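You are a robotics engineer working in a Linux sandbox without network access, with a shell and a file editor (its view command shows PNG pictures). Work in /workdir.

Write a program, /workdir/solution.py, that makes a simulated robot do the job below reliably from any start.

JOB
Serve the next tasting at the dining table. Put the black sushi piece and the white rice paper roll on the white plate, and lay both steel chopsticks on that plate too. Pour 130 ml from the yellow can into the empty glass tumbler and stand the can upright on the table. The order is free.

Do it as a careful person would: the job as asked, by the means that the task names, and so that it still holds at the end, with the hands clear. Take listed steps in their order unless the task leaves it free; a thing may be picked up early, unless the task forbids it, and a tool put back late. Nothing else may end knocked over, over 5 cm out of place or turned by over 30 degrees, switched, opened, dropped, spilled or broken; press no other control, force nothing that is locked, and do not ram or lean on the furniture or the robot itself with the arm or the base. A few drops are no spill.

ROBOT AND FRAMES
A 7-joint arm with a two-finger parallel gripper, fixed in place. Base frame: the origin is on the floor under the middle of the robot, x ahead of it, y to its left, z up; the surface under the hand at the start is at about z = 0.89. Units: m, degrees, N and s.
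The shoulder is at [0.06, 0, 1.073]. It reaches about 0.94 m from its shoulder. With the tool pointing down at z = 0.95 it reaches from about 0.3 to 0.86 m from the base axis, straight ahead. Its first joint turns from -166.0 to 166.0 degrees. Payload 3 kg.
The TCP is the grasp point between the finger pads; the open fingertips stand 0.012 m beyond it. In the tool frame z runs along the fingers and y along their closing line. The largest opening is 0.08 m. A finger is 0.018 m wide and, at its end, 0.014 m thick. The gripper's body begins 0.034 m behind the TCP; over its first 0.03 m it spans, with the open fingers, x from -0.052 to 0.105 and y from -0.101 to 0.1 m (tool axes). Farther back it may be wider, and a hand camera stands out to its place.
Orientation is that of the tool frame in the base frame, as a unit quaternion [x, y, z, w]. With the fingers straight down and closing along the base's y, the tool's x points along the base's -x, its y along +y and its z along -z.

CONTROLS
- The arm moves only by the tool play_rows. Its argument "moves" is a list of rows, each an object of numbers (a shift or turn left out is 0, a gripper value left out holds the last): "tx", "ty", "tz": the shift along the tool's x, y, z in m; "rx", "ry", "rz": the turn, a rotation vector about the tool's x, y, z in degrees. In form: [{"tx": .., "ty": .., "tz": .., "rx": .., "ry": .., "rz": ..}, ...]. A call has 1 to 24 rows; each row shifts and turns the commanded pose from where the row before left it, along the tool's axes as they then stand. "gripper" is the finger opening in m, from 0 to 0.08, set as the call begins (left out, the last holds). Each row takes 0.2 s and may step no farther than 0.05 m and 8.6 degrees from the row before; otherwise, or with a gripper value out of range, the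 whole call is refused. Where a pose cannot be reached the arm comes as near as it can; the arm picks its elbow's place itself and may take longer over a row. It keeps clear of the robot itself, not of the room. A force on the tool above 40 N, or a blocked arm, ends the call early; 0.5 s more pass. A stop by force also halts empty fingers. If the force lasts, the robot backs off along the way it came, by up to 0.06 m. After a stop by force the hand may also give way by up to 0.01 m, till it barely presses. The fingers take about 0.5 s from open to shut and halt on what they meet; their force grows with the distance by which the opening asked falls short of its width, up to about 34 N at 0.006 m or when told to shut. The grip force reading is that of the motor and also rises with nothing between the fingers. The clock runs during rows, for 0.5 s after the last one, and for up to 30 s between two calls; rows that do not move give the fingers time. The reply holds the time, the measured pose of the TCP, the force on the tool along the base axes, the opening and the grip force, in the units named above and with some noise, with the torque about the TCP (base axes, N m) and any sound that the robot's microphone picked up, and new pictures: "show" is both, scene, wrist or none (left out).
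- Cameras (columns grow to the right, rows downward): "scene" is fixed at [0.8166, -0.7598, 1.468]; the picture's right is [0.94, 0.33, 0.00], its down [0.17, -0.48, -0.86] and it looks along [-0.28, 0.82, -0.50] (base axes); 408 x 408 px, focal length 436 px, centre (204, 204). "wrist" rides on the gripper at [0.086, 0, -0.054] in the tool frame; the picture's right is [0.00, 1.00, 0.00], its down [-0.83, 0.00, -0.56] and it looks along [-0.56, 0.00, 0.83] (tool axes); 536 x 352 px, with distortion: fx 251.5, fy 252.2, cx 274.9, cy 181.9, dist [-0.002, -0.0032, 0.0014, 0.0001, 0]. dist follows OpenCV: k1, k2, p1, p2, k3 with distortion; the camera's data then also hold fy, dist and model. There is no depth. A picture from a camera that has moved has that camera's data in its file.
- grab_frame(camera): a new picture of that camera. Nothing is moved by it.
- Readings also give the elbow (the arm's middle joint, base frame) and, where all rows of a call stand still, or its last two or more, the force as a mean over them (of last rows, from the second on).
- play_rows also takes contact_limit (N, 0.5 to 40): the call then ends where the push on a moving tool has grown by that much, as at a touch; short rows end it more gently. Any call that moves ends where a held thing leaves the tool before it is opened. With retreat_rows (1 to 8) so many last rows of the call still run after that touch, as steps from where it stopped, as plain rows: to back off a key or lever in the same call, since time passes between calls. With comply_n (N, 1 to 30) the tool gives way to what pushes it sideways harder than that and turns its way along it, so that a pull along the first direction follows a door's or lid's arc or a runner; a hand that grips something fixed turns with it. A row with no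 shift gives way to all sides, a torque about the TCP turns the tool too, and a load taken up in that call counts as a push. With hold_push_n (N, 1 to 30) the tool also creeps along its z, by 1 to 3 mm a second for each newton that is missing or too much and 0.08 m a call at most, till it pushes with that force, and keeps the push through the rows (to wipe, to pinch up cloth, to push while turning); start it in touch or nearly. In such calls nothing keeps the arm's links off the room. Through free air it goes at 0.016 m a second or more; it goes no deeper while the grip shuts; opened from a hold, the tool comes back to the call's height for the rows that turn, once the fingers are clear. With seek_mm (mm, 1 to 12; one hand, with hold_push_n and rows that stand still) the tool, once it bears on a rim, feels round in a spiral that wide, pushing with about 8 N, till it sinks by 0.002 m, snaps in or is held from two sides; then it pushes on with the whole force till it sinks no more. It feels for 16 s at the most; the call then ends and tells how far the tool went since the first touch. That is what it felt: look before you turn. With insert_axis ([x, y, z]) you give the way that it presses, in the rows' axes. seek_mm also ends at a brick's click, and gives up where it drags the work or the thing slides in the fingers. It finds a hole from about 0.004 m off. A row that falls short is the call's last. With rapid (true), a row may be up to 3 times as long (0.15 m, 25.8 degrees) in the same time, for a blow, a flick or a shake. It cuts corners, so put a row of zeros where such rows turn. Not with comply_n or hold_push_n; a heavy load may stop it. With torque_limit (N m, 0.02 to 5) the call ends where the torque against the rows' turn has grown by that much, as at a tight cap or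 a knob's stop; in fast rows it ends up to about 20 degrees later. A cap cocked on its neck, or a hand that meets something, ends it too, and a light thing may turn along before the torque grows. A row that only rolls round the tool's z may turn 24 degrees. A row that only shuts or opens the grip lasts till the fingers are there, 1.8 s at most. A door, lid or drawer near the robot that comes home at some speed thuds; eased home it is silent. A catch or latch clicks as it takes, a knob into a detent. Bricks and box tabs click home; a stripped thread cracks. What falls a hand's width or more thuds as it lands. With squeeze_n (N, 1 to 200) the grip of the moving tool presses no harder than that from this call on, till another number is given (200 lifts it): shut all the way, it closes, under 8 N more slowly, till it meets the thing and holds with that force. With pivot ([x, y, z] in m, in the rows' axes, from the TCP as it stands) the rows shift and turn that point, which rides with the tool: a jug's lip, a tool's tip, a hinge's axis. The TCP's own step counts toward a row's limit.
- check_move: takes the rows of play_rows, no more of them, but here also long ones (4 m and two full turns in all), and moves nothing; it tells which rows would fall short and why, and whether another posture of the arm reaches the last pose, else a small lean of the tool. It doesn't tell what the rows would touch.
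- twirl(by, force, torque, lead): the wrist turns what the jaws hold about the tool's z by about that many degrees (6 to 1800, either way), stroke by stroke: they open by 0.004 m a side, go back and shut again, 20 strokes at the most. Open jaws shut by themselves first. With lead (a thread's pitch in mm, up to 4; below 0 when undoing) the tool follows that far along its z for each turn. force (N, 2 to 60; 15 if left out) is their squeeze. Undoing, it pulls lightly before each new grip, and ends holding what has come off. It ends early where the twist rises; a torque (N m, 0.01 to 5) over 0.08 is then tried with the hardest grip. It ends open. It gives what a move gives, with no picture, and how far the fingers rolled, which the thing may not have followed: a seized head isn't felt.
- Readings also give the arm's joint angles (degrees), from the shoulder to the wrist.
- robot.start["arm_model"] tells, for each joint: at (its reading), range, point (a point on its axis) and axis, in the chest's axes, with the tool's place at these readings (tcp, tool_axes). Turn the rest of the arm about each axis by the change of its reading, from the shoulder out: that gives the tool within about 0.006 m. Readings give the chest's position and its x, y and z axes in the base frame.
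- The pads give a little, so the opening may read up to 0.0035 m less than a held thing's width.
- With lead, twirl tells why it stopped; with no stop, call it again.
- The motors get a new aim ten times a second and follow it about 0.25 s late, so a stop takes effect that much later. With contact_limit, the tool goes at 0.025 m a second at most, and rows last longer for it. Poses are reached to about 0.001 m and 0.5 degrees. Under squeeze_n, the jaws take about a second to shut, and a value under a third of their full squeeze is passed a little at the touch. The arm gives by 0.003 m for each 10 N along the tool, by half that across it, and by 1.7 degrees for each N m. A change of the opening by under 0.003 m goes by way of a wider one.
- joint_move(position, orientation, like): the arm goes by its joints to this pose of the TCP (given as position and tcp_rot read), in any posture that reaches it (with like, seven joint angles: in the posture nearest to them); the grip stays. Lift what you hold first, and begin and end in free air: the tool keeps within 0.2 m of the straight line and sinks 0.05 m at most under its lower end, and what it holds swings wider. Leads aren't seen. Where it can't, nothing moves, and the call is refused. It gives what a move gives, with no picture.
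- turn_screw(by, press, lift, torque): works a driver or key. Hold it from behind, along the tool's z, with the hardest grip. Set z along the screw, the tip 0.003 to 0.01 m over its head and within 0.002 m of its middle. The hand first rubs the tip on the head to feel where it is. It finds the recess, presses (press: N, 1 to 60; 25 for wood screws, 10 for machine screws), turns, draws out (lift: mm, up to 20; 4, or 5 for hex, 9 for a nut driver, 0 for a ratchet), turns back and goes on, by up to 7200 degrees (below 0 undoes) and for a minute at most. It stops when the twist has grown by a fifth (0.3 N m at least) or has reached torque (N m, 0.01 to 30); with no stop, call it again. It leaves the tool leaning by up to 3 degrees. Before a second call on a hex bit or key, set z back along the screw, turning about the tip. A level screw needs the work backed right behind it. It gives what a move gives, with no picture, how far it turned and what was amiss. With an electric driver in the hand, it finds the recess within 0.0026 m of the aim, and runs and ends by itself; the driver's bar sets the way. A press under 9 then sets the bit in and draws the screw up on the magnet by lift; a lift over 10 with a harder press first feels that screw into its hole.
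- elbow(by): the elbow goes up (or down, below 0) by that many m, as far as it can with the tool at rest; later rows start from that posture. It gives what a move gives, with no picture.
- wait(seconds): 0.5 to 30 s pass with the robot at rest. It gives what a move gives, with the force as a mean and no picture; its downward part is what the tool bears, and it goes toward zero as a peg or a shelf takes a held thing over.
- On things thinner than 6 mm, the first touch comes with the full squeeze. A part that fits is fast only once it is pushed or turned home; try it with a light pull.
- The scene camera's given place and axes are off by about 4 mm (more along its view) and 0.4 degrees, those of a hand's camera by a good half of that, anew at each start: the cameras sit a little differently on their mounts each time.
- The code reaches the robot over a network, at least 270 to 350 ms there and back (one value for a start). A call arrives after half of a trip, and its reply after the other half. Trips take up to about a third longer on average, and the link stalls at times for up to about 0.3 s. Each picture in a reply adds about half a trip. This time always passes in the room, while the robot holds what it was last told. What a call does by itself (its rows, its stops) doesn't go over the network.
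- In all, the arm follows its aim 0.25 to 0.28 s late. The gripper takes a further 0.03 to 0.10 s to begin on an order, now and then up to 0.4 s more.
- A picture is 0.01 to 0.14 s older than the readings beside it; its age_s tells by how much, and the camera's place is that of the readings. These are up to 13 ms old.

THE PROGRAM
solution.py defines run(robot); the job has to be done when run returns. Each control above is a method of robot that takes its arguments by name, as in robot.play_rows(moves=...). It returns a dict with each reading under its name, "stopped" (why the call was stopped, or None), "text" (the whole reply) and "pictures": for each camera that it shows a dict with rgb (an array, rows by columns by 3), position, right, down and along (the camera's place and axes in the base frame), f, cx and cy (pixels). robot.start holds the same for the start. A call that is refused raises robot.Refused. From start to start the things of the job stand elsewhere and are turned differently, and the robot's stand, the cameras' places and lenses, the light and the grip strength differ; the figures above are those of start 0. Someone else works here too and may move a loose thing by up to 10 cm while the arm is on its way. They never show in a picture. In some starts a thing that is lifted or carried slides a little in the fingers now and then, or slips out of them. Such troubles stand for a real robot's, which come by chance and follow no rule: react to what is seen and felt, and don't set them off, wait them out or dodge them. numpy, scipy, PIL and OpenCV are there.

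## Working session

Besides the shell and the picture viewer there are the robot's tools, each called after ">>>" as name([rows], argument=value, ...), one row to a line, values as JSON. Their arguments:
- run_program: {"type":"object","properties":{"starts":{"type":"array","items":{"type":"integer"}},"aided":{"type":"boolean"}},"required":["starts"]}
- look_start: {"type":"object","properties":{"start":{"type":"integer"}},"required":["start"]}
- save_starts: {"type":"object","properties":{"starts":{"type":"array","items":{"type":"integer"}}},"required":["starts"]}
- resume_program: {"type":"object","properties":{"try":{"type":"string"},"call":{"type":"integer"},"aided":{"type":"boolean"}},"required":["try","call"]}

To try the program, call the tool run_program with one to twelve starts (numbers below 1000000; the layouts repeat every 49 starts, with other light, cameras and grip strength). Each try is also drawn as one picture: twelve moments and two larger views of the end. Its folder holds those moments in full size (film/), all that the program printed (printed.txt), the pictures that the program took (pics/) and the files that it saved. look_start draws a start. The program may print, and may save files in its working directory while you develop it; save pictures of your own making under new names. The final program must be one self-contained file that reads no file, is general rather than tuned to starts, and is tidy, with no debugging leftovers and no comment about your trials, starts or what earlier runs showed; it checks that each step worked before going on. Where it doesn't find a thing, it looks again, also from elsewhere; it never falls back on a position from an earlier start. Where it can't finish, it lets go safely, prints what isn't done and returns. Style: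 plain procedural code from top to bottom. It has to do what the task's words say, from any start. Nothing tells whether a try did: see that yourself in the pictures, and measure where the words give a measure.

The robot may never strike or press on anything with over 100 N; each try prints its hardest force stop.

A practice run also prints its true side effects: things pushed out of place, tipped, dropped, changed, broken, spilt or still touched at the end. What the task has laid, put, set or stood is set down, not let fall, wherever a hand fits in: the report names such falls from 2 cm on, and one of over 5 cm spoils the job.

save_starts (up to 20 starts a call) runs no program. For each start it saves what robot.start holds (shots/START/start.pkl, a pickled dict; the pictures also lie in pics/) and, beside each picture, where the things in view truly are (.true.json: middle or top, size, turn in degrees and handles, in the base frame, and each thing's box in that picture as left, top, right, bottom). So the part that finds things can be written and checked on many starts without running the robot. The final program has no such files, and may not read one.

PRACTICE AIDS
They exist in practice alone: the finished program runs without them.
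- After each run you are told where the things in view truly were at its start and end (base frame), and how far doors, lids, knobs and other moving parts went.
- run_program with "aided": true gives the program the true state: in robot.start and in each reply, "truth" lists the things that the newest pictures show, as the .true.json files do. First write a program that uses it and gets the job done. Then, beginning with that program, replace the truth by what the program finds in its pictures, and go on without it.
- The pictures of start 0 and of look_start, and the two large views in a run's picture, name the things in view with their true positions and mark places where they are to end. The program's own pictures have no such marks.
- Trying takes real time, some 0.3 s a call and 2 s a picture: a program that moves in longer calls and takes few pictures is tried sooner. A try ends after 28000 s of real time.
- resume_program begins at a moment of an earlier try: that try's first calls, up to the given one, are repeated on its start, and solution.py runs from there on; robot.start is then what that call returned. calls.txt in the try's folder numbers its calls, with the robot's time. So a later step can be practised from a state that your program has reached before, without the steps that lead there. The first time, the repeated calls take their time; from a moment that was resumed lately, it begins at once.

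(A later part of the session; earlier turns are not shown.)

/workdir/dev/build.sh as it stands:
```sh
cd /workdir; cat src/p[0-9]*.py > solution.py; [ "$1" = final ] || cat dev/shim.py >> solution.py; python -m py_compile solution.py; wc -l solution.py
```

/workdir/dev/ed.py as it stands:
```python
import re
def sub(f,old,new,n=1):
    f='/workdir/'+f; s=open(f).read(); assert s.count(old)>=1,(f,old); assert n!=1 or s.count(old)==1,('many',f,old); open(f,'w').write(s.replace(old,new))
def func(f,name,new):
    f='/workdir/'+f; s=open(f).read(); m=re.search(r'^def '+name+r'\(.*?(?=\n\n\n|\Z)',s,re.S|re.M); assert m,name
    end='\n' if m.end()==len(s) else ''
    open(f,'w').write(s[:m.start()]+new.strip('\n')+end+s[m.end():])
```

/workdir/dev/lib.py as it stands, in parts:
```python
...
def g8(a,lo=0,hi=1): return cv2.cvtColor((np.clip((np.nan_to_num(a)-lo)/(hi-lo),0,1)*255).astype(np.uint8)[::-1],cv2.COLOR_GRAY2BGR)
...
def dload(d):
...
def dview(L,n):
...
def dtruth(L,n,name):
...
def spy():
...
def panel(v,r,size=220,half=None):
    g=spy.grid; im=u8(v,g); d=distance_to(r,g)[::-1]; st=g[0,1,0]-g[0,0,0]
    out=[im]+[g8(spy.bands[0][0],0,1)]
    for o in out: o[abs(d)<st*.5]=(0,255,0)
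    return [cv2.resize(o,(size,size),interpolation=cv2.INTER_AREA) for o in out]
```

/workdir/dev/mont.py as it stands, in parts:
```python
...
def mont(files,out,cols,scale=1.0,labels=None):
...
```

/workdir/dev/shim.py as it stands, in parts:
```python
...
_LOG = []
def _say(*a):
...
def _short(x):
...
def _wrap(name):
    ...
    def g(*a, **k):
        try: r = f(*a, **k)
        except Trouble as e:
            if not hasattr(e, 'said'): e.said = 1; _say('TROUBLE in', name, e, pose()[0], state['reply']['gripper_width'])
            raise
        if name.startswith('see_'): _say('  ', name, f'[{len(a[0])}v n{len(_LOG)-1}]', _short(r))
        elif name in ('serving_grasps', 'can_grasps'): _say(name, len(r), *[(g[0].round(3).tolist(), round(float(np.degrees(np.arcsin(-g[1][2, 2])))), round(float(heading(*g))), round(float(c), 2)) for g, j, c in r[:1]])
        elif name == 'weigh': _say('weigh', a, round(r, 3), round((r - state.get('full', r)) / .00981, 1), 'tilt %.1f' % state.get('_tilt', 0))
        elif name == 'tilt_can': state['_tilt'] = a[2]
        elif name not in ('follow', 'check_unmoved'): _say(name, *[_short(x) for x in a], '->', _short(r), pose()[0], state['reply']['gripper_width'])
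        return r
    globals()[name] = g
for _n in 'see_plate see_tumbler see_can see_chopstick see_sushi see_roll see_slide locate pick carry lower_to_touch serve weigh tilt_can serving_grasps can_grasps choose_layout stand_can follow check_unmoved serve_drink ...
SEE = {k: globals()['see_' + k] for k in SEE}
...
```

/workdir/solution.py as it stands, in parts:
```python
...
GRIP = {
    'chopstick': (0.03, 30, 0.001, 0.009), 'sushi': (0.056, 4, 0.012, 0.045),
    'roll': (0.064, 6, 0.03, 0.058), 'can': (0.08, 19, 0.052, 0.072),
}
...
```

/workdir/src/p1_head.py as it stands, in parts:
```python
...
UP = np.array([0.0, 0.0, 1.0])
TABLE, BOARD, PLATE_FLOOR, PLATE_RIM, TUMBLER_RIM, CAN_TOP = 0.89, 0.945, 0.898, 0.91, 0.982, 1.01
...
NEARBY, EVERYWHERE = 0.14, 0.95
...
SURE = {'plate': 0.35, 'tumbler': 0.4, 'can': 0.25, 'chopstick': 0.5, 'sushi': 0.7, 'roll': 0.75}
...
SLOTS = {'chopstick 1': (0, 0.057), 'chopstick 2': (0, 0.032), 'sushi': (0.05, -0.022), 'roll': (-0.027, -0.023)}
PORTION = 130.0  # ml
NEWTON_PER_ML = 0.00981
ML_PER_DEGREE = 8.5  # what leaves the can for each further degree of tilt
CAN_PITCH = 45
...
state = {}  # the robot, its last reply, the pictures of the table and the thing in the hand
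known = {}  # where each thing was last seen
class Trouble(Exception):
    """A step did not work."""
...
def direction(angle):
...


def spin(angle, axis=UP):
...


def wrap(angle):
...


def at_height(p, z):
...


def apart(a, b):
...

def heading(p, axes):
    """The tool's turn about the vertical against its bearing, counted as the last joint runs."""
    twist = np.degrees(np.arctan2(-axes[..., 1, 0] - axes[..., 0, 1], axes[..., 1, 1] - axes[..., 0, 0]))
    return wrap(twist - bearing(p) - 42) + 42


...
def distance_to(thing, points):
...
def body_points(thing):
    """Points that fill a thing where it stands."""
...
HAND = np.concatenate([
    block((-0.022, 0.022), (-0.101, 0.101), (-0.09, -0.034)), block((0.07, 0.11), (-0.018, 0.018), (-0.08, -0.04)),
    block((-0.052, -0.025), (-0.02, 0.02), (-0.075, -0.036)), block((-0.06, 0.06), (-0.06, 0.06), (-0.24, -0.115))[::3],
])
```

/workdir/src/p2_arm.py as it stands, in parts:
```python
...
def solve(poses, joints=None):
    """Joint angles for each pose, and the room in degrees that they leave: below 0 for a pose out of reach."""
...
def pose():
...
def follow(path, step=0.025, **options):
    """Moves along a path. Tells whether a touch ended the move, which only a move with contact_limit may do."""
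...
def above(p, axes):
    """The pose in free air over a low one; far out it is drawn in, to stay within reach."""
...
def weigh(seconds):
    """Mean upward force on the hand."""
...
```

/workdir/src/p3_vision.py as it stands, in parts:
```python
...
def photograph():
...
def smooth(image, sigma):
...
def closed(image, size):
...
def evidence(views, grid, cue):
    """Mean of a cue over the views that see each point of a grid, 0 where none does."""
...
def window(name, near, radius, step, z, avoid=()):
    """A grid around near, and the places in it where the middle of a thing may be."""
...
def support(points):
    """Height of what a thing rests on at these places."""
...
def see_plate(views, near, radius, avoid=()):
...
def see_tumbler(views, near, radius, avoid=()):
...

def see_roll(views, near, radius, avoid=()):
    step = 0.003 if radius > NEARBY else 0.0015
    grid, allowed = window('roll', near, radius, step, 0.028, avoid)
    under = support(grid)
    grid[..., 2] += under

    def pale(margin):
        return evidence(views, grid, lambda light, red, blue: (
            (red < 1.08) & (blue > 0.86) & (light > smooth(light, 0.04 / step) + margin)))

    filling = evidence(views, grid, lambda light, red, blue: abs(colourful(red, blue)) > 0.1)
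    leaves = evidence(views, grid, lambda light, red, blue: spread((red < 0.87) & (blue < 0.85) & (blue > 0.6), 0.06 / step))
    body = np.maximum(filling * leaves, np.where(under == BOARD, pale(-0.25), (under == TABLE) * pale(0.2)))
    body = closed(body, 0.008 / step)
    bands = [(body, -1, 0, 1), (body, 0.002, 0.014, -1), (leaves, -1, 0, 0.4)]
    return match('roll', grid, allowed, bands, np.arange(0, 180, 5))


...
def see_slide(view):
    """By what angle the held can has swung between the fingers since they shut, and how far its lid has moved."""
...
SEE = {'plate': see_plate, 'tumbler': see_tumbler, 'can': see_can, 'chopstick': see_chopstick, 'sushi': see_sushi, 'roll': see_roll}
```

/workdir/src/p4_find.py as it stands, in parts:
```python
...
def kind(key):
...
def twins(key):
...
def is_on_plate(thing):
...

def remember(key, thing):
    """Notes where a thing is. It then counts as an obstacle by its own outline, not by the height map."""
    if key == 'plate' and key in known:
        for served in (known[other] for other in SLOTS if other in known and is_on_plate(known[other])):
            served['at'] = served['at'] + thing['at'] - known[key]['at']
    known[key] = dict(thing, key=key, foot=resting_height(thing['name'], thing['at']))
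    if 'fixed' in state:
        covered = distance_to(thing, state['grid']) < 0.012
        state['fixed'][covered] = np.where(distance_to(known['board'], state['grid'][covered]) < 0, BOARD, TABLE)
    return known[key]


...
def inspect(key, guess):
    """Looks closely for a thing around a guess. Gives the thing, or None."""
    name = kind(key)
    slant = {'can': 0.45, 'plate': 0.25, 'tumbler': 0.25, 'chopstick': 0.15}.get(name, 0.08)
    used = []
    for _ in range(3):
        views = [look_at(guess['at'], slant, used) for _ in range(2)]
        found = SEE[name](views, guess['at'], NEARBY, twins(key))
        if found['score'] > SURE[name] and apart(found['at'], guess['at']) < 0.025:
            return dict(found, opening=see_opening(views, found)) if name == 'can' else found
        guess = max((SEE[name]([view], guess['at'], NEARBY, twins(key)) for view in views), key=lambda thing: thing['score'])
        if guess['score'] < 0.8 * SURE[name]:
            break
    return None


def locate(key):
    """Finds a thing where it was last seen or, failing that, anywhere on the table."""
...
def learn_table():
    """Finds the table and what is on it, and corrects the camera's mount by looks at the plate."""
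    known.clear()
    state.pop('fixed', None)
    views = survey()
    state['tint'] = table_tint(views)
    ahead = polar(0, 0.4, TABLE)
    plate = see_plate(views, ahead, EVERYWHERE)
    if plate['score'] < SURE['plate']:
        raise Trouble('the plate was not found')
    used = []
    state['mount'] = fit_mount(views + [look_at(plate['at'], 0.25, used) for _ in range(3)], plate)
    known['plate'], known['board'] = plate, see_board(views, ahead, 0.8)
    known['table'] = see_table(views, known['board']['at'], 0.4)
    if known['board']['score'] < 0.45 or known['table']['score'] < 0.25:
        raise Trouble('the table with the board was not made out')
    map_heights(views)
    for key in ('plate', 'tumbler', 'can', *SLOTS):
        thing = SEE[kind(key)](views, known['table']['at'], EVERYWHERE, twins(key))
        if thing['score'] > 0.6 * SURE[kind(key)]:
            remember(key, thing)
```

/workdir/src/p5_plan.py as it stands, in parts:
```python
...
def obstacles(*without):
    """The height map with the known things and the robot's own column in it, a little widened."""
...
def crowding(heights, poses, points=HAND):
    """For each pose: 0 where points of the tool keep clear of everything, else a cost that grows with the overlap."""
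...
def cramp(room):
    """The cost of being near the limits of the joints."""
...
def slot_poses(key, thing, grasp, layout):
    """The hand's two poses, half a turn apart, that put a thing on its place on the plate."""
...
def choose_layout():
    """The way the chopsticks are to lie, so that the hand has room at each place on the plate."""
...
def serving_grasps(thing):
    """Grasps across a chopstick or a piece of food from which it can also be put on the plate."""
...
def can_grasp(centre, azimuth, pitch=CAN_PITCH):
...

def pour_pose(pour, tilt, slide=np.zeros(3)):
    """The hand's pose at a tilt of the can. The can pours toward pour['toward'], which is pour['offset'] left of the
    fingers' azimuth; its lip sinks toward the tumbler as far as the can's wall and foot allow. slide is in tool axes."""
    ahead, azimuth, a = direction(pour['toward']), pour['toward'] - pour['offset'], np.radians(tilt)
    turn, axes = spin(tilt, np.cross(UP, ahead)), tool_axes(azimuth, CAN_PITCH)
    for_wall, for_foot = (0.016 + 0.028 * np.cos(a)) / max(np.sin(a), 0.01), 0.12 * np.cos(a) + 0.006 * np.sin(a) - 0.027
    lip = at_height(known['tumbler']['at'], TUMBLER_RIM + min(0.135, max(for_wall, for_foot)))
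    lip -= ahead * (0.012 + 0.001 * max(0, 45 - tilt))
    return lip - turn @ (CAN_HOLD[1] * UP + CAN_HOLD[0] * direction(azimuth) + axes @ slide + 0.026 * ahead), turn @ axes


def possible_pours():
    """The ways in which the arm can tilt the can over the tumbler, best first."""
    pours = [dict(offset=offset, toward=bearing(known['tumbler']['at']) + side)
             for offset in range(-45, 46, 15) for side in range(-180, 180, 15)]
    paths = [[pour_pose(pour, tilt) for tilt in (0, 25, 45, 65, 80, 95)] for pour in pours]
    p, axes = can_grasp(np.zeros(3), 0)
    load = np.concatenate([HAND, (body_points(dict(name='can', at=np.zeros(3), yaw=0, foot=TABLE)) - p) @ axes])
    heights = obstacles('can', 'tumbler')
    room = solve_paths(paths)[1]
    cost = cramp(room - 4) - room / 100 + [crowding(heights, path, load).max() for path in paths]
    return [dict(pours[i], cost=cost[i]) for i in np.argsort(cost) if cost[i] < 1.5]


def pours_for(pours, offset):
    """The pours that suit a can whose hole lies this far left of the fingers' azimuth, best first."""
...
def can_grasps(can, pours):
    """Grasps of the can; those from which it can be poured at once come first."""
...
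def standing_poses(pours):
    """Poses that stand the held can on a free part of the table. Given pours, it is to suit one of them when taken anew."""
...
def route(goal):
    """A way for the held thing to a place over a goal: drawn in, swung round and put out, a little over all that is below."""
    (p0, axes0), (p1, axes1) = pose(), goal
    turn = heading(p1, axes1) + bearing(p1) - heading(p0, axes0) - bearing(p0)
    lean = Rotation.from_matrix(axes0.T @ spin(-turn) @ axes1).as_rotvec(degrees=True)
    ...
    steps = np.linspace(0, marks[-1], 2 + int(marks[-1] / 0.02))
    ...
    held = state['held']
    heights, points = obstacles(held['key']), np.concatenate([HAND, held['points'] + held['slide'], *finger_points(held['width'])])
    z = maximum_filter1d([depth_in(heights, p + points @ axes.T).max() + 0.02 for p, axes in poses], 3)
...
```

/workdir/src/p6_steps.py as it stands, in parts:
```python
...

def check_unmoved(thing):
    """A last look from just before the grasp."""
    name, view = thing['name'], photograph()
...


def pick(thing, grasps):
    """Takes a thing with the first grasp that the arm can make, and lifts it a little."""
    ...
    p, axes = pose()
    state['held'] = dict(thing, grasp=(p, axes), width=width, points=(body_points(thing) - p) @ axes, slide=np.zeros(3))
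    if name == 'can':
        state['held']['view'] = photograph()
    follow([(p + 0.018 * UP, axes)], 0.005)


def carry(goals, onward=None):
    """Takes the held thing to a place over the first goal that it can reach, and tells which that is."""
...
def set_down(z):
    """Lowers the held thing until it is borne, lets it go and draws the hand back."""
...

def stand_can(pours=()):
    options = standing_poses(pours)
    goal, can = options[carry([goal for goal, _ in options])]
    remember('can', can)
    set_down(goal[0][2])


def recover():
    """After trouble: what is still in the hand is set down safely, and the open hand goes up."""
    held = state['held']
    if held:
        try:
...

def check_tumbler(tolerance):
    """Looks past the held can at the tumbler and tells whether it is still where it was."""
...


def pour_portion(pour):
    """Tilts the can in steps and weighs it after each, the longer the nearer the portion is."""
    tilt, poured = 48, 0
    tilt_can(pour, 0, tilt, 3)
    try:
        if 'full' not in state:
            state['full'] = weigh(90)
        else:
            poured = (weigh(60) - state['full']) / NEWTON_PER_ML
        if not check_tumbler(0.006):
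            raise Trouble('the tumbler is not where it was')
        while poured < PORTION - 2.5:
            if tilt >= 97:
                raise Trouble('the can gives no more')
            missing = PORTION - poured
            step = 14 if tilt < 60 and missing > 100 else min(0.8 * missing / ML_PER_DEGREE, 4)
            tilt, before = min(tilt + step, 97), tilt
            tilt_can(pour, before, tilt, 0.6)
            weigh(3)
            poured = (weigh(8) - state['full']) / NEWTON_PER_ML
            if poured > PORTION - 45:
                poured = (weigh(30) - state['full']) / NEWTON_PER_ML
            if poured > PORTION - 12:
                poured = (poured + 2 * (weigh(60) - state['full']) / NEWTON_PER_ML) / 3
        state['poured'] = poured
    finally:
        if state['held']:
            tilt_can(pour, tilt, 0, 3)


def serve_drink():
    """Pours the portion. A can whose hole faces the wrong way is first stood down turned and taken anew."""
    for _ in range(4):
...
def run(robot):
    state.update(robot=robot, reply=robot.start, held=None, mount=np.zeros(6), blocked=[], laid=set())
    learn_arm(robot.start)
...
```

```bash
cd /workdir; python - <<'E'
exec(open('/workdir/dev/ed.py').read())
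sub('src/p1_head.py',"ML_PER_DEGREE = 8.5  # what leaves the can for each further degree of tilt","DRY_TILT = 63  # up to this tilt nothing leaves the can\nML_PER_DEGREE = 8.5  # what leaves it for each further degree")
func('src/p3_vision.py','see_roll','''
def see_roll(views, near, radius, avoid=()):
    step = 0.003 if radius > NEARBY else 0.0015
    grid, allowed = window('roll', near, radius, step, 0.028, avoid)
    under = support(grid)
    grid[..., 2] += under

    def against_ground(light, red, blue):
        pale, contrast = (red < 1.08) & (blue > 0.86), light - smooth(light, 0.04 / step)
        shaded = (light < smooth(light, 0.005 / step) - 0.035) & (distance_to(known['plate'], ground) < 0)
        return np.select([under == BOARD, under == TABLE], [pale & (contrast > -0.25), pale & (contrast > 0.2)], closed(shaded, 0.018 / step))

    return None
''') if 0 else None
sub('src/p3_vision.py',"""    body = np.maximum(filling * leaves, np.where(under == BOARD, pale(-0.25), (under == TABLE) * pale(0.2)))
    body = closed(body, 0.008 / step)
""","""    shaded = evidence(views, grid, lambda light, red, blue: light < smooth(light, 0.005 / step) - 0.03)
    on_plate = closed(np.maximum(shaded, filling) * (under == PLATE_FLOOR), 0.02 / step) * leaves
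    body = np.select([under == BOARD, under == TABLE], [pale(-0.25), pale(0.2)], on_plate)
    body = closed(np.maximum(body, filling * leaves), 0.008 / step)
""")
sub('src/p4_find.py',"""def remember(key, thing):""","""def certainty(thing):
    \"\"\"Above 1 for a thing that counts as found. What lies on the plate stands out less.\"\"\"
    crowded = thing['name'] in ('chopstick', 'roll') and is_on_plate(thing)
    return thing['score'] / SURE[thing['name']] / (0.7 if crowded else 1)


def remember(key, thing):""")
sub('src/p4_find.py',"if found['score'] > SURE[name] and apart","if certainty(found) > 1 and apart")
sub('src/p4_find.py',"for view in views), key=lambda thing: thing['score'])\n        if guess['score'] < 0.8 * SURE[name]:","for view in views), key=certainty)\n        if certainty(guess) < 0.8:")
sub('src/p4_find.py',"if thing['score'] > 0.6 * SURE[kind(key)]:","if certainty(thing) > 0.6:")
func('src/p5_plan.py','pour_pose','''
def pour_pose(can, pour, tilt):
    """The hand's pose at a tilt of the held can. The can pours toward pour['toward'], which is pour['offset'] left of
    the fingers' azimuth; its lip sinks toward the tumbler as far as the can's wall and foot allow."""
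    (p, axes), ahead, a = can['grasp'], direction(pour['toward']), np.radians(tilt)
    tip = spin(tilt, np.cross(UP, ahead))
    turn = tip @ spin(pour['toward'] - pour['offset'] - azimuth_of(axes))
    for_wall, for_foot = (0.016 + 0.028 * np.cos(a)) / max(np.sin(a), 0.01), 0.12 * np.cos(a) + 0.006 * np.sin(a) - 0.027
    lip = at_height(known['tumbler']['at'], TUMBLER_RIM + min(0.135, max(for_wall, for_foot)))
    lip -= ahead * (0.012 + 0.001 * max(0, 45 - tilt))
    return lip - tip @ (0.026 * ahead) + turn @ (p - at_height(can['at'], CAN_TOP)), turn @ axes
''')
sub('src/p1_head.py',"def heading(p, axes):","def azimuth_of(axes):\n    return np.degrees(np.arctan2(axes[0, 1], -axes[1, 1]))\n\n\ndef heading(p, axes):")
sub('src/p5_plan.py',"""    paths = [[pour_pose(pour, tilt) for tilt in (0, 25, 45, 65, 80, 95)] for pour in pours]
    p, axes = can_grasp(np.zeros(3), 0)
    load = np.concatenate([HAND, (body_points(dict(name='can', at=np.zeros(3), yaw=0, foot=TABLE)) - p) @ axes])
""","""    p, axes = can_grasp(np.zeros(3), 0)
    can = dict(name='can', at=np.zeros(3), yaw=0, foot=TABLE, grasp=(p, axes))
    paths = [[pour_pose(can, pour, tilt) for tilt in (0, 25, 45, 65, 80, 95)] for pour in pours]
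    load = np.concatenate([HAND, (body_points(can) - p) @ axes])
""")
sub('src/p5_plan.py',"held['points'] + held['slide']","held['points']")
f='src/p6_steps.py'
func(f,'check_unmoved','''
def is_unmoved(thing):
    """A last look from close by: a thing has to fit about as well where it was as anywhere around."""
    name, views = thing['name'], [photograph()]
    radii = 0.004 if name == 'can' else 0.008, 0.06
    here, best = (SEE[name](views, thing['at'], radius, twins(thing['key'])) for radius in radii)
    turned = name == 'chopstick' and abs(wrap(2 * (here['yaw'] - thing['yaw']))) > 16
    return certainty(here) > 0.3 and here['score'] > 0.8 * best['score'] and not turned


def note_grasp(p, axes):
    """Notes where the hand would be if the thing in it still stood in its old place."""
    held = state['held']
    held.update(grasp=(p, axes), points=(body_points(held) - p) @ axes)


def note_slide(least):
    """Looks at the held can. If it has slid by as much as least since this was last noted, notes that and tells so."""
    can = state['held']
    swing, slide = see_slide(photograph())
    if np.linalg.norm(slide - can['slide']) < least:
        return False
    (p, axes), lid = can['first grasp'], at_height(can['at'], CAN_TOP)
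    back = spin(-swing, axes[:, 1])
    note_grasp(lid + back @ (p - lid - slide), back @ axes)
    can.update(swing=swing, slide=slide)
    return True
''')
sub(f,"""    check_unmoved(thing)
""","""    if all(apart(thing['at'], p) > 0.005 for p in state['doubted']) and not is_unmoved(thing):
        state['doubted'].append(thing['at'])
        raise Trouble(f'the {name} may have been moved')
""")
sub(f,"""    state['held'] = dict(thing, grasp=(p, axes), width=width, points=(body_points(thing) - p) @ axes, slide=np.zeros(3))
    if name == 'can':
        state['held']['view'] = photograph()
""","""    state['held'] = dict(thing, width=width, at=thing['at'] + axes[:, 1] * ((p - thing['at']) @ axes[:, 1]) * (name == 'can'))
    note_grasp(p, axes)
    if name == 'can':
        state['held'].update({'view': photograph(), 'first grasp': (p, axes), 'swing': 0, 'slide': np.zeros(3)})
""")
func(f,'stand_can','''
def stand_can(pours=()):
    note_slide(0)
    for _ in range(3):
        options = standing_poses(pours)
        goal, can = options[carry([goal for goal, _ in options])]
        if not note_slide(0.003):
            break
    remember('can', can)
    set_down(goal[0][2])
''')
func(f,'serve','''
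def carry_to_plate():
    """Takes the held thing to a place over its own on the plate; gives the height at which the hand is to let go."""
    held = state['held']
    goals = slot_poses(held['key'], held, held['grasp'], state['layout'])
    cost = cramp(solve(goals)[1]) + crowding(obstacles(held['key']), goals)
    goals = [goals[i] for i in np.argsort(cost + [abs(heading(*goal) - heading(*pose())) / 400 for goal in goals])]
    return goals[carry(goals)][0][2]


def serve(key):
    """Puts one thing on its place on the plate."""
    locate('plate')
    if 'layout' not in state:
        state['layout'] = choose_layout()
    thing = locate(key)
    if is_on_plate(thing) and key in state['laid']:
        return
    pick(thing, serving_grasps(thing))
    z = carry_to_plate()
    if not is_unmoved(known['plate']):
        follow([above(*pose())])
        plate = see_plate([photograph()], known['plate']['at'], NEARBY)
        if certainty(plate) < 0.7:
            raise Trouble('the plate is not where it was')
        remember('plate', plate)
        z = carry_to_plate()
    remember(key, dict(thing, at=known['plate']['at'] + spin(state['layout']) @ np.r_[SLOTS[key], 0], yaw=state['layout']))
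    set_down(z)
    state['laid'].add(key)
    if not is_on_plate(locate(key)):
        raise Trouble(f'the {kind(key)} did not stay on the plate')
''')
func(f,'tilt_can','''
def tilting(pour, end, step):
    """The way from the held can's present tilt to another."""
    can = state['held']
    start = np.degrees(np.arccos(min(1, pose()[1][2] @ can['grasp'][1][2])))
    return [pour_pose(can, pour, tilt) for tilt in np.linspace(start, end, 2 + int(abs(end - start) / step))[1:]]


def sits_well():
    can = state['held']
    return abs(can['swing']) <= 12 and np.linalg.norm(can['slide']) < 0.013
''')
func(f,'check_tumbler','''
def check_tumbler():
    """Looks past the held can at the tumbler and tells whether it is still where it was."""
    tumbler = see_tumbler([photograph()], known['tumbler']['at'], NEARBY)
    if certainty(tumbler) < 0.6:
        raise Trouble('the tumbler is not where it was')
    shift = apart(tumbler['at'], known['tumbler']['at'])
    remember('tumbler', tumbler)
    return shift < 0.006


def weigh_poured(seconds):
    return (weigh(seconds) - state['full']) / NEWTON_PER_ML
''')
func(f,'pour_portion','''
def pour_portion(pour):
    """Tilts the can in steps and weighs it after each, the longer the nearer the portion is. Tells whether the portion
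    is in the tumbler; it is not if the can or the tumbler has shifted too far."""
    poured = weigh_poured(60) if 'full' in state else 0
    if 'full' not in state:
        state['full'] = weigh(90)
    follow(tilting(pour, 48, 3))
    note_slide(0)
    if not check_tumbler():
        return False
    tilt = DRY_TILT + poured / ML_PER_DEGREE
    while poured < PORTION - 2.5:
        if tilt > 97 or not sits_well():
            return False
        follow(tilting(pour, tilt, 0.6))
        if note_slide(0.0035):
            tilt = DRY_TILT + poured / ML_PER_DEGREE
            if not sits_well():
                return False
            follow(tilting(pour, 48, 3))
            poured = weigh_poured(60)
            continue
        poured = weigh_poured(8)
        if poured > PORTION - 45:
            poured = weigh_poured(30)
        if poured > PORTION - 12:
            poured = (poured + 2 * weigh_poured(60)) / 3
        tilt += min(0.8 * (PORTION - poured) / ML_PER_DEGREE, 4)
    state['poured'] = poured
    return True
''')
func(f,'serve_drink','''
def carry_to_tumbler(pours):
    """Takes the held can to where its pour begins. Gives that pour, or None if it cannot be poured as it is held."""
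    can = state['held']
    if abs(can['grasp'][1][2, 2] + np.sin(np.radians(CAN_PITCH))) > 0.03:
        return None
    for _ in range(4):
        fitting = pours_for(pours, can['opening'] - azimuth_of(can['grasp'][1]))
        if not fitting or not sits_well():
            break
        paths = [[pour_pose(can, pour, tilt) for tilt in range(0, 96, 5)] for pour in fitting]
        pour = fitting[carry([path[0] for path in paths], paths)]
        slid = note_slide(0.0035)
        if not check_tumbler():
            pours = possible_pours()
        elif not slid:
            return pour
    return None


def serve_drink():
    """Pours the portion. A can that faces the wrong way or has slid in the fingers is stood down and taken anew."""
    for _ in range(4):
        locate('tumbler')
        pours = possible_pours()
        if not pours:
            raise Trouble('the can cannot be tilted over the tumbler')
        can = locate('can')
        pick(can, can_grasps(can, pours))
        pour = carry_to_tumbler(pours)
        if pour:
            try:
                pour_portion(pour)
            finally:
                if state['held']:
                    follow(tilting(pour, 0, 3))
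        if 'poured' in state:
            stand_can()
            return
        stand_can(pours)
    raise Trouble('the can could not be held for pouring')
''')
sub(f,"blocked=[], laid","blocked=[], doubted=[], laid")
sub('dev/shim.py',"""        elif name == 'tilt_can': state['_tilt'] = a[2]
        elif name not in ('follow', 'check_unmoved'): _say(name, *[_short(x) for x in a], '->', _short(r), pose()[0], state['reply']['gripper_width'])""","""        elif name == 'tilting': state['_tilt'] = a[1]
        elif name not in ('follow',): _say(name, *[_short(x) for x in a], '->', _short(r), pose()[0], state['reply']['gripper_width'], state['reply']['finger_force'] if name == 'pick' else '')""")
sub('dev/shim.py',"        if name.startswith('see_'):","""        if name == 'see_slide':
            t = [t for t in _LOG[-1]['truth'] or [] if 'can' in t['name']]
            _say('   slide', f'n{len(_LOG)-1}', r[0], (r[1] @ state['held']['first grasp'][1] * 1000).round(), *([((np.array(t[0]['centre']) - pose()[0]) @ pose()[1] * 1000).round(), 'true tilt', t[0]['tilt']] if t else []), state['reply']['gripper_width'])
        elif name == 'see_plate' and a[2] == 0.02: pass
        elif name.startswith('see_'):""")
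sub('dev/shim.py',"tilt_can serving","tilting serving")
sub('dev/shim.py',"check_unmoved serve_drink","is_unmoved pour_portion serve_drink")
E
cat > dev/t_a.py <<'E'
exec(open('/workdir/dev/lib.py').read()); spy()
ims=[];lab=[]
for d,ns,key,rad in [('012_start0',[40],'roll',.008),('012_start2',[82,83],'roll',.04),('012_start2',[42,43],'roll',.04),('012_start2',[64,65],'can',.03)]:
    L=dload(d); V=[dview(L,n) for n in ns]
    r=SEE[kind(key)](V,known[key]['at'],rad,twins(key)); ims+=panel(V[-1],r,300); lab+=[f"{key} {r['score']:.2f}",'']
    print(r,dtruth(L,ns[-1],kind(key))[0]['centre'])
mont(ims,'/workdir/dev/m1.png',4,1,lab)
E
python dev/t_a.py; python dev/t_sv.py 008 can roll | cut -c1-200
```

```text
{'name': 'roll', 'score': 0.9191818833351135, 'at': array([0.7977, 0.277 , 0.973 ]), 'yaw': 25.0} [0.794, 0.274, 0.966]
{'name': 'roll', 'score': 1.002711832523346, 'at': array([ 0.3422, -0.1301,  0.926 ]), 'yaw': 155.0} [0.34, -0.149, 0.918]
{'name': 'roll', 'score': 0.9521474242210388, 'at': array([ 0.3271, -0.1273,  0.926 ]), 'yaw': 100.0} [0.34, -0.149, 0.918]
{'name': 'can', 'score': 0.40173991210758686, 'at': array([0.3851, 0.1839, 1.01  ]), 'yaw': 0.0} [0.384, 0.184, 0.95]
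_start0 tb 0.47 -6 0.125 6s | can 0.46(1) 0.14 1s | roll 0.97(1) 0.78 6s
start12 tb 0.50 -6 0.129 6s | can 0.43(1) 0.18 1s | roll 0.95(2) 0.69 6s
start14 tb 0.48 -6 0.128 6s | can 0.42(0) 0.16 1s | roll 0.91(1) 0.71 5s
start15 tb 0.48 -6 0.126 6s | can 0.42(1) 0.10 1s | roll 1.00(6) 0.60 6s
start16 tb 0.48 -6 0.128 6s | can 0.39(1) 0.16 1s | roll 0.99(3) 0.71 6s
start17 tb 0.48 -6 0.124 5s | can 0.39(3) 0.16 1s | roll 1.01(2) 0.57 6s
start18 tb 0.44 -5 0.139 6s | can 0.38(0) 0.16 1s | roll 0.97(3) 0.64 6s
start19 tb 0.43 -6 0.129 5s | can 0.37(0) 0.16 1s | roll 1.04(1) 0.72 6s
start20 tb 0.45 -6 0.129 6s | can 0.45(1) 0.13 1s | roll 0.95(7) 0.61 6s
start21 tb 0.48 -6 0.127 6s | can 0.39(0) 0.10 1s | roll 0.99(4) 0.66 7s
start22 tb 0.44 -4 0.130 6s | can 0.39(3) 0.10 1s | roll 0.94(12) 0.57 5s
_start9 tb 0.45 -6 0.127 7s | can 0.39(2) 0.10 1s | roll 0.96(6) 0.66 6s
```

```bash
cd /workdir; python dev/t_a.py >/dev/null
```

```text
(no output)
```

View /workdir/dev/m1.png

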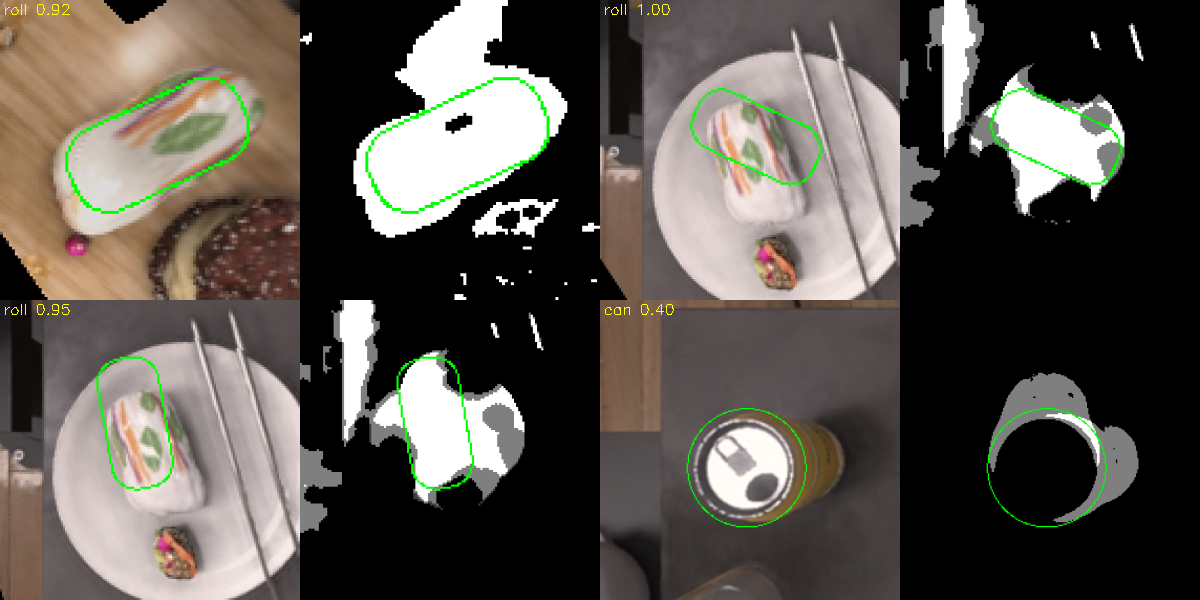

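```bash
cd /workdir; python - <<'E'
exec(open('/workdir/dev/ed.py').read())
sub('src/p3_vision.py',"""    shaded = evidence(views, grid, lambda light, red, blue: light < smooth(light, 0.005 / step) - 0.03)
    on_plate = closed(np.maximum(shaded, filling) * (under == PLATE_FLOOR), 0.02 / step) * leaves
    body = np.select([under == BOARD, under == TABLE], [pale(-0.25), pale(0.2)], on_plate)
    body = closed(np.maximum(body, filling * leaves), 0.008 / step)
    bands = [(body, -1, 0, 1), (body, 0.002, 0.014, -1), (leaves, -1, 0, 0.4)]
""","""    shade = evidence(views, grid, lambda light, red, blue: np.clip((smooth(light, 0.008 / step) - light) / 0.1, 0, 1))
    shade *= (under == PLATE_FLOOR) * (1 - filling)
    body = np.select([under == BOARD, under == TABLE], [pale(-0.25), pale(0.2)])
    body = closed(np.maximum(body, filling * leaves), 0.008 / step)
    bands = [(body, -1, 0, 1), (body, 0.002, 0.014, -1), (leaves, -1, 0, 0.4), (shade, -0.002, 0.004, 0.7), (shade, -1, -0.004, -0.7)]
""")
sub('dev/t_a.py',"('012_start2',[64,65],'can',.03)","('012_start2',[69,71],'roll',.04)")
sub('dev/lib.py',"g8(spy.bands[0][0],0,1)","g8(spy.bands[getattr(spy,'k',0)][0],0,1)")
sub('dev/t_a.py',"spy()","spy(); spy.k=3")
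E
python dev/t_a.py
```

```text
{'name': 'roll', 'score': 0.9191818833351135, 'at': array([0.7977, 0.277 , 0.973 ]), 'yaw': 25.0} [0.794, 0.274, 0.966]
{'name': 'roll', 'score': 0.9479942778125405, 'at': array([ 0.3422, -0.1464,  0.926 ]), 'yaw': 120.0} [0.34, -0.149, 0.918]
{'name': 'roll', 'score': 0.9291406590491533, 'at': array([ 0.3419, -0.1464,  0.926 ]), 'yaw': 120.0} [0.34, -0.149, 0.918]
{'name': 'roll', 'score': 0.9275813680142164, 'at': array([ 0.3439, -0.1452,  0.926 ]), 'yaw': 125.0} [0.34, -0.149, 0.918]
```

View /workdir/dev/m1.png

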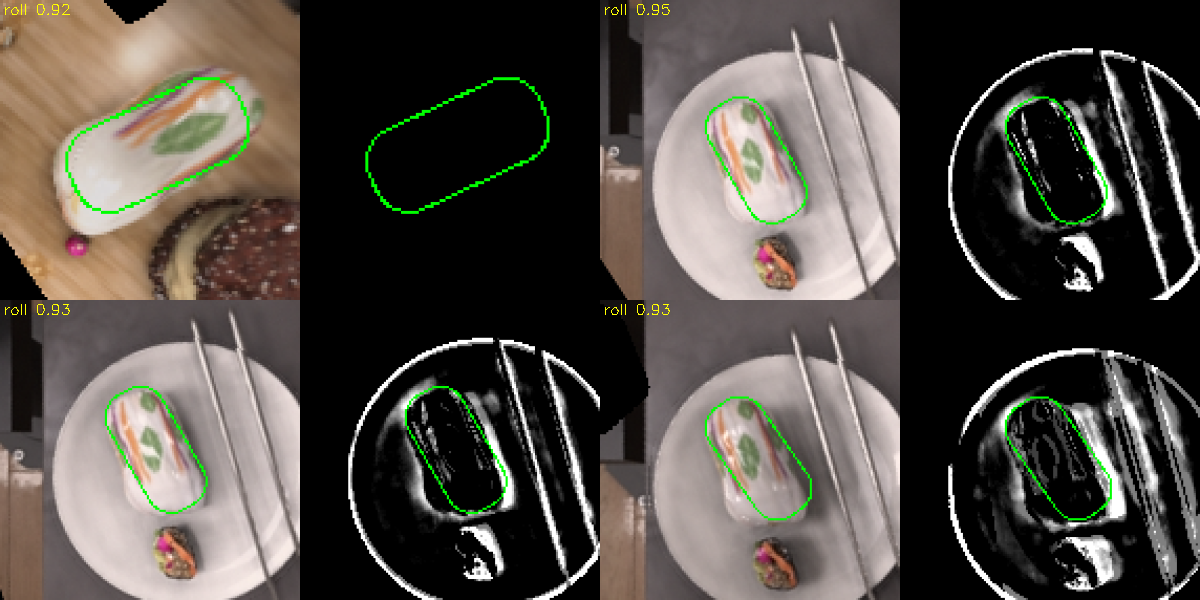

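```bash
cd /workdir; python - <<'E'
exec(open('/workdir/dev/ed.py').read())
sub('src/p3_vision.py',"(shade, -0.002, 0.004, 0.7), (shade, -1, -0.004, -0.7)","(shade, 0, 0.007, 0.7), (shade, -1, -0.002, -0.7)")
sub('src/p4_find.py',"""What lies on the plate stands out less.\"\"\"
    crowded = thing['name'] in ('chopstick', 'roll') and is_on_plate(thing)""","""A chopstick stands out less on the plate.\"\"\"
    crowded = thing['name'] == 'chopstick' and is_on_plate(thing)""")
E
python dev/t_a.py; bash dev/build.sh; cat >> solution.py <<'E'
import os
_S = os.getcwd().rsplit('start', 1)[-1]
GRIP['can'] = (0.08, {'4': 26, '7': 28}.get(_S, 24), 0.052, 0.072)
print(os.getcwd()[-16:], GRIP['can'][1])
E
```

```text
{'name': 'roll', 'score': 0.9191818833351135, 'at': array([0.7977, 0.277 , 0.973 ]), 'yaw': 25.0} [0.794, 0.274, 0.966]
{'name': 'roll', 'score': 0.9794522318989038, 'at': array([ 0.342 , -0.1481,  0.926 ]), 'yaw': 115.0} [0.34, -0.149, 0.918]
{'name': 'roll', 'score': 0.9585451651364565, 'at': array([ 0.3414, -0.1469,  0.926 ]), 'yaw': 115.0} [0.34, -0.149, 0.918]
{'name': 'roll', 'score': 0.9603360537439585, 'at': array([ 0.344 , -0.1465,  0.926 ]), 'yaw': 120.0} [0.34, -0.149, 0.918]
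1281 solution.py
```

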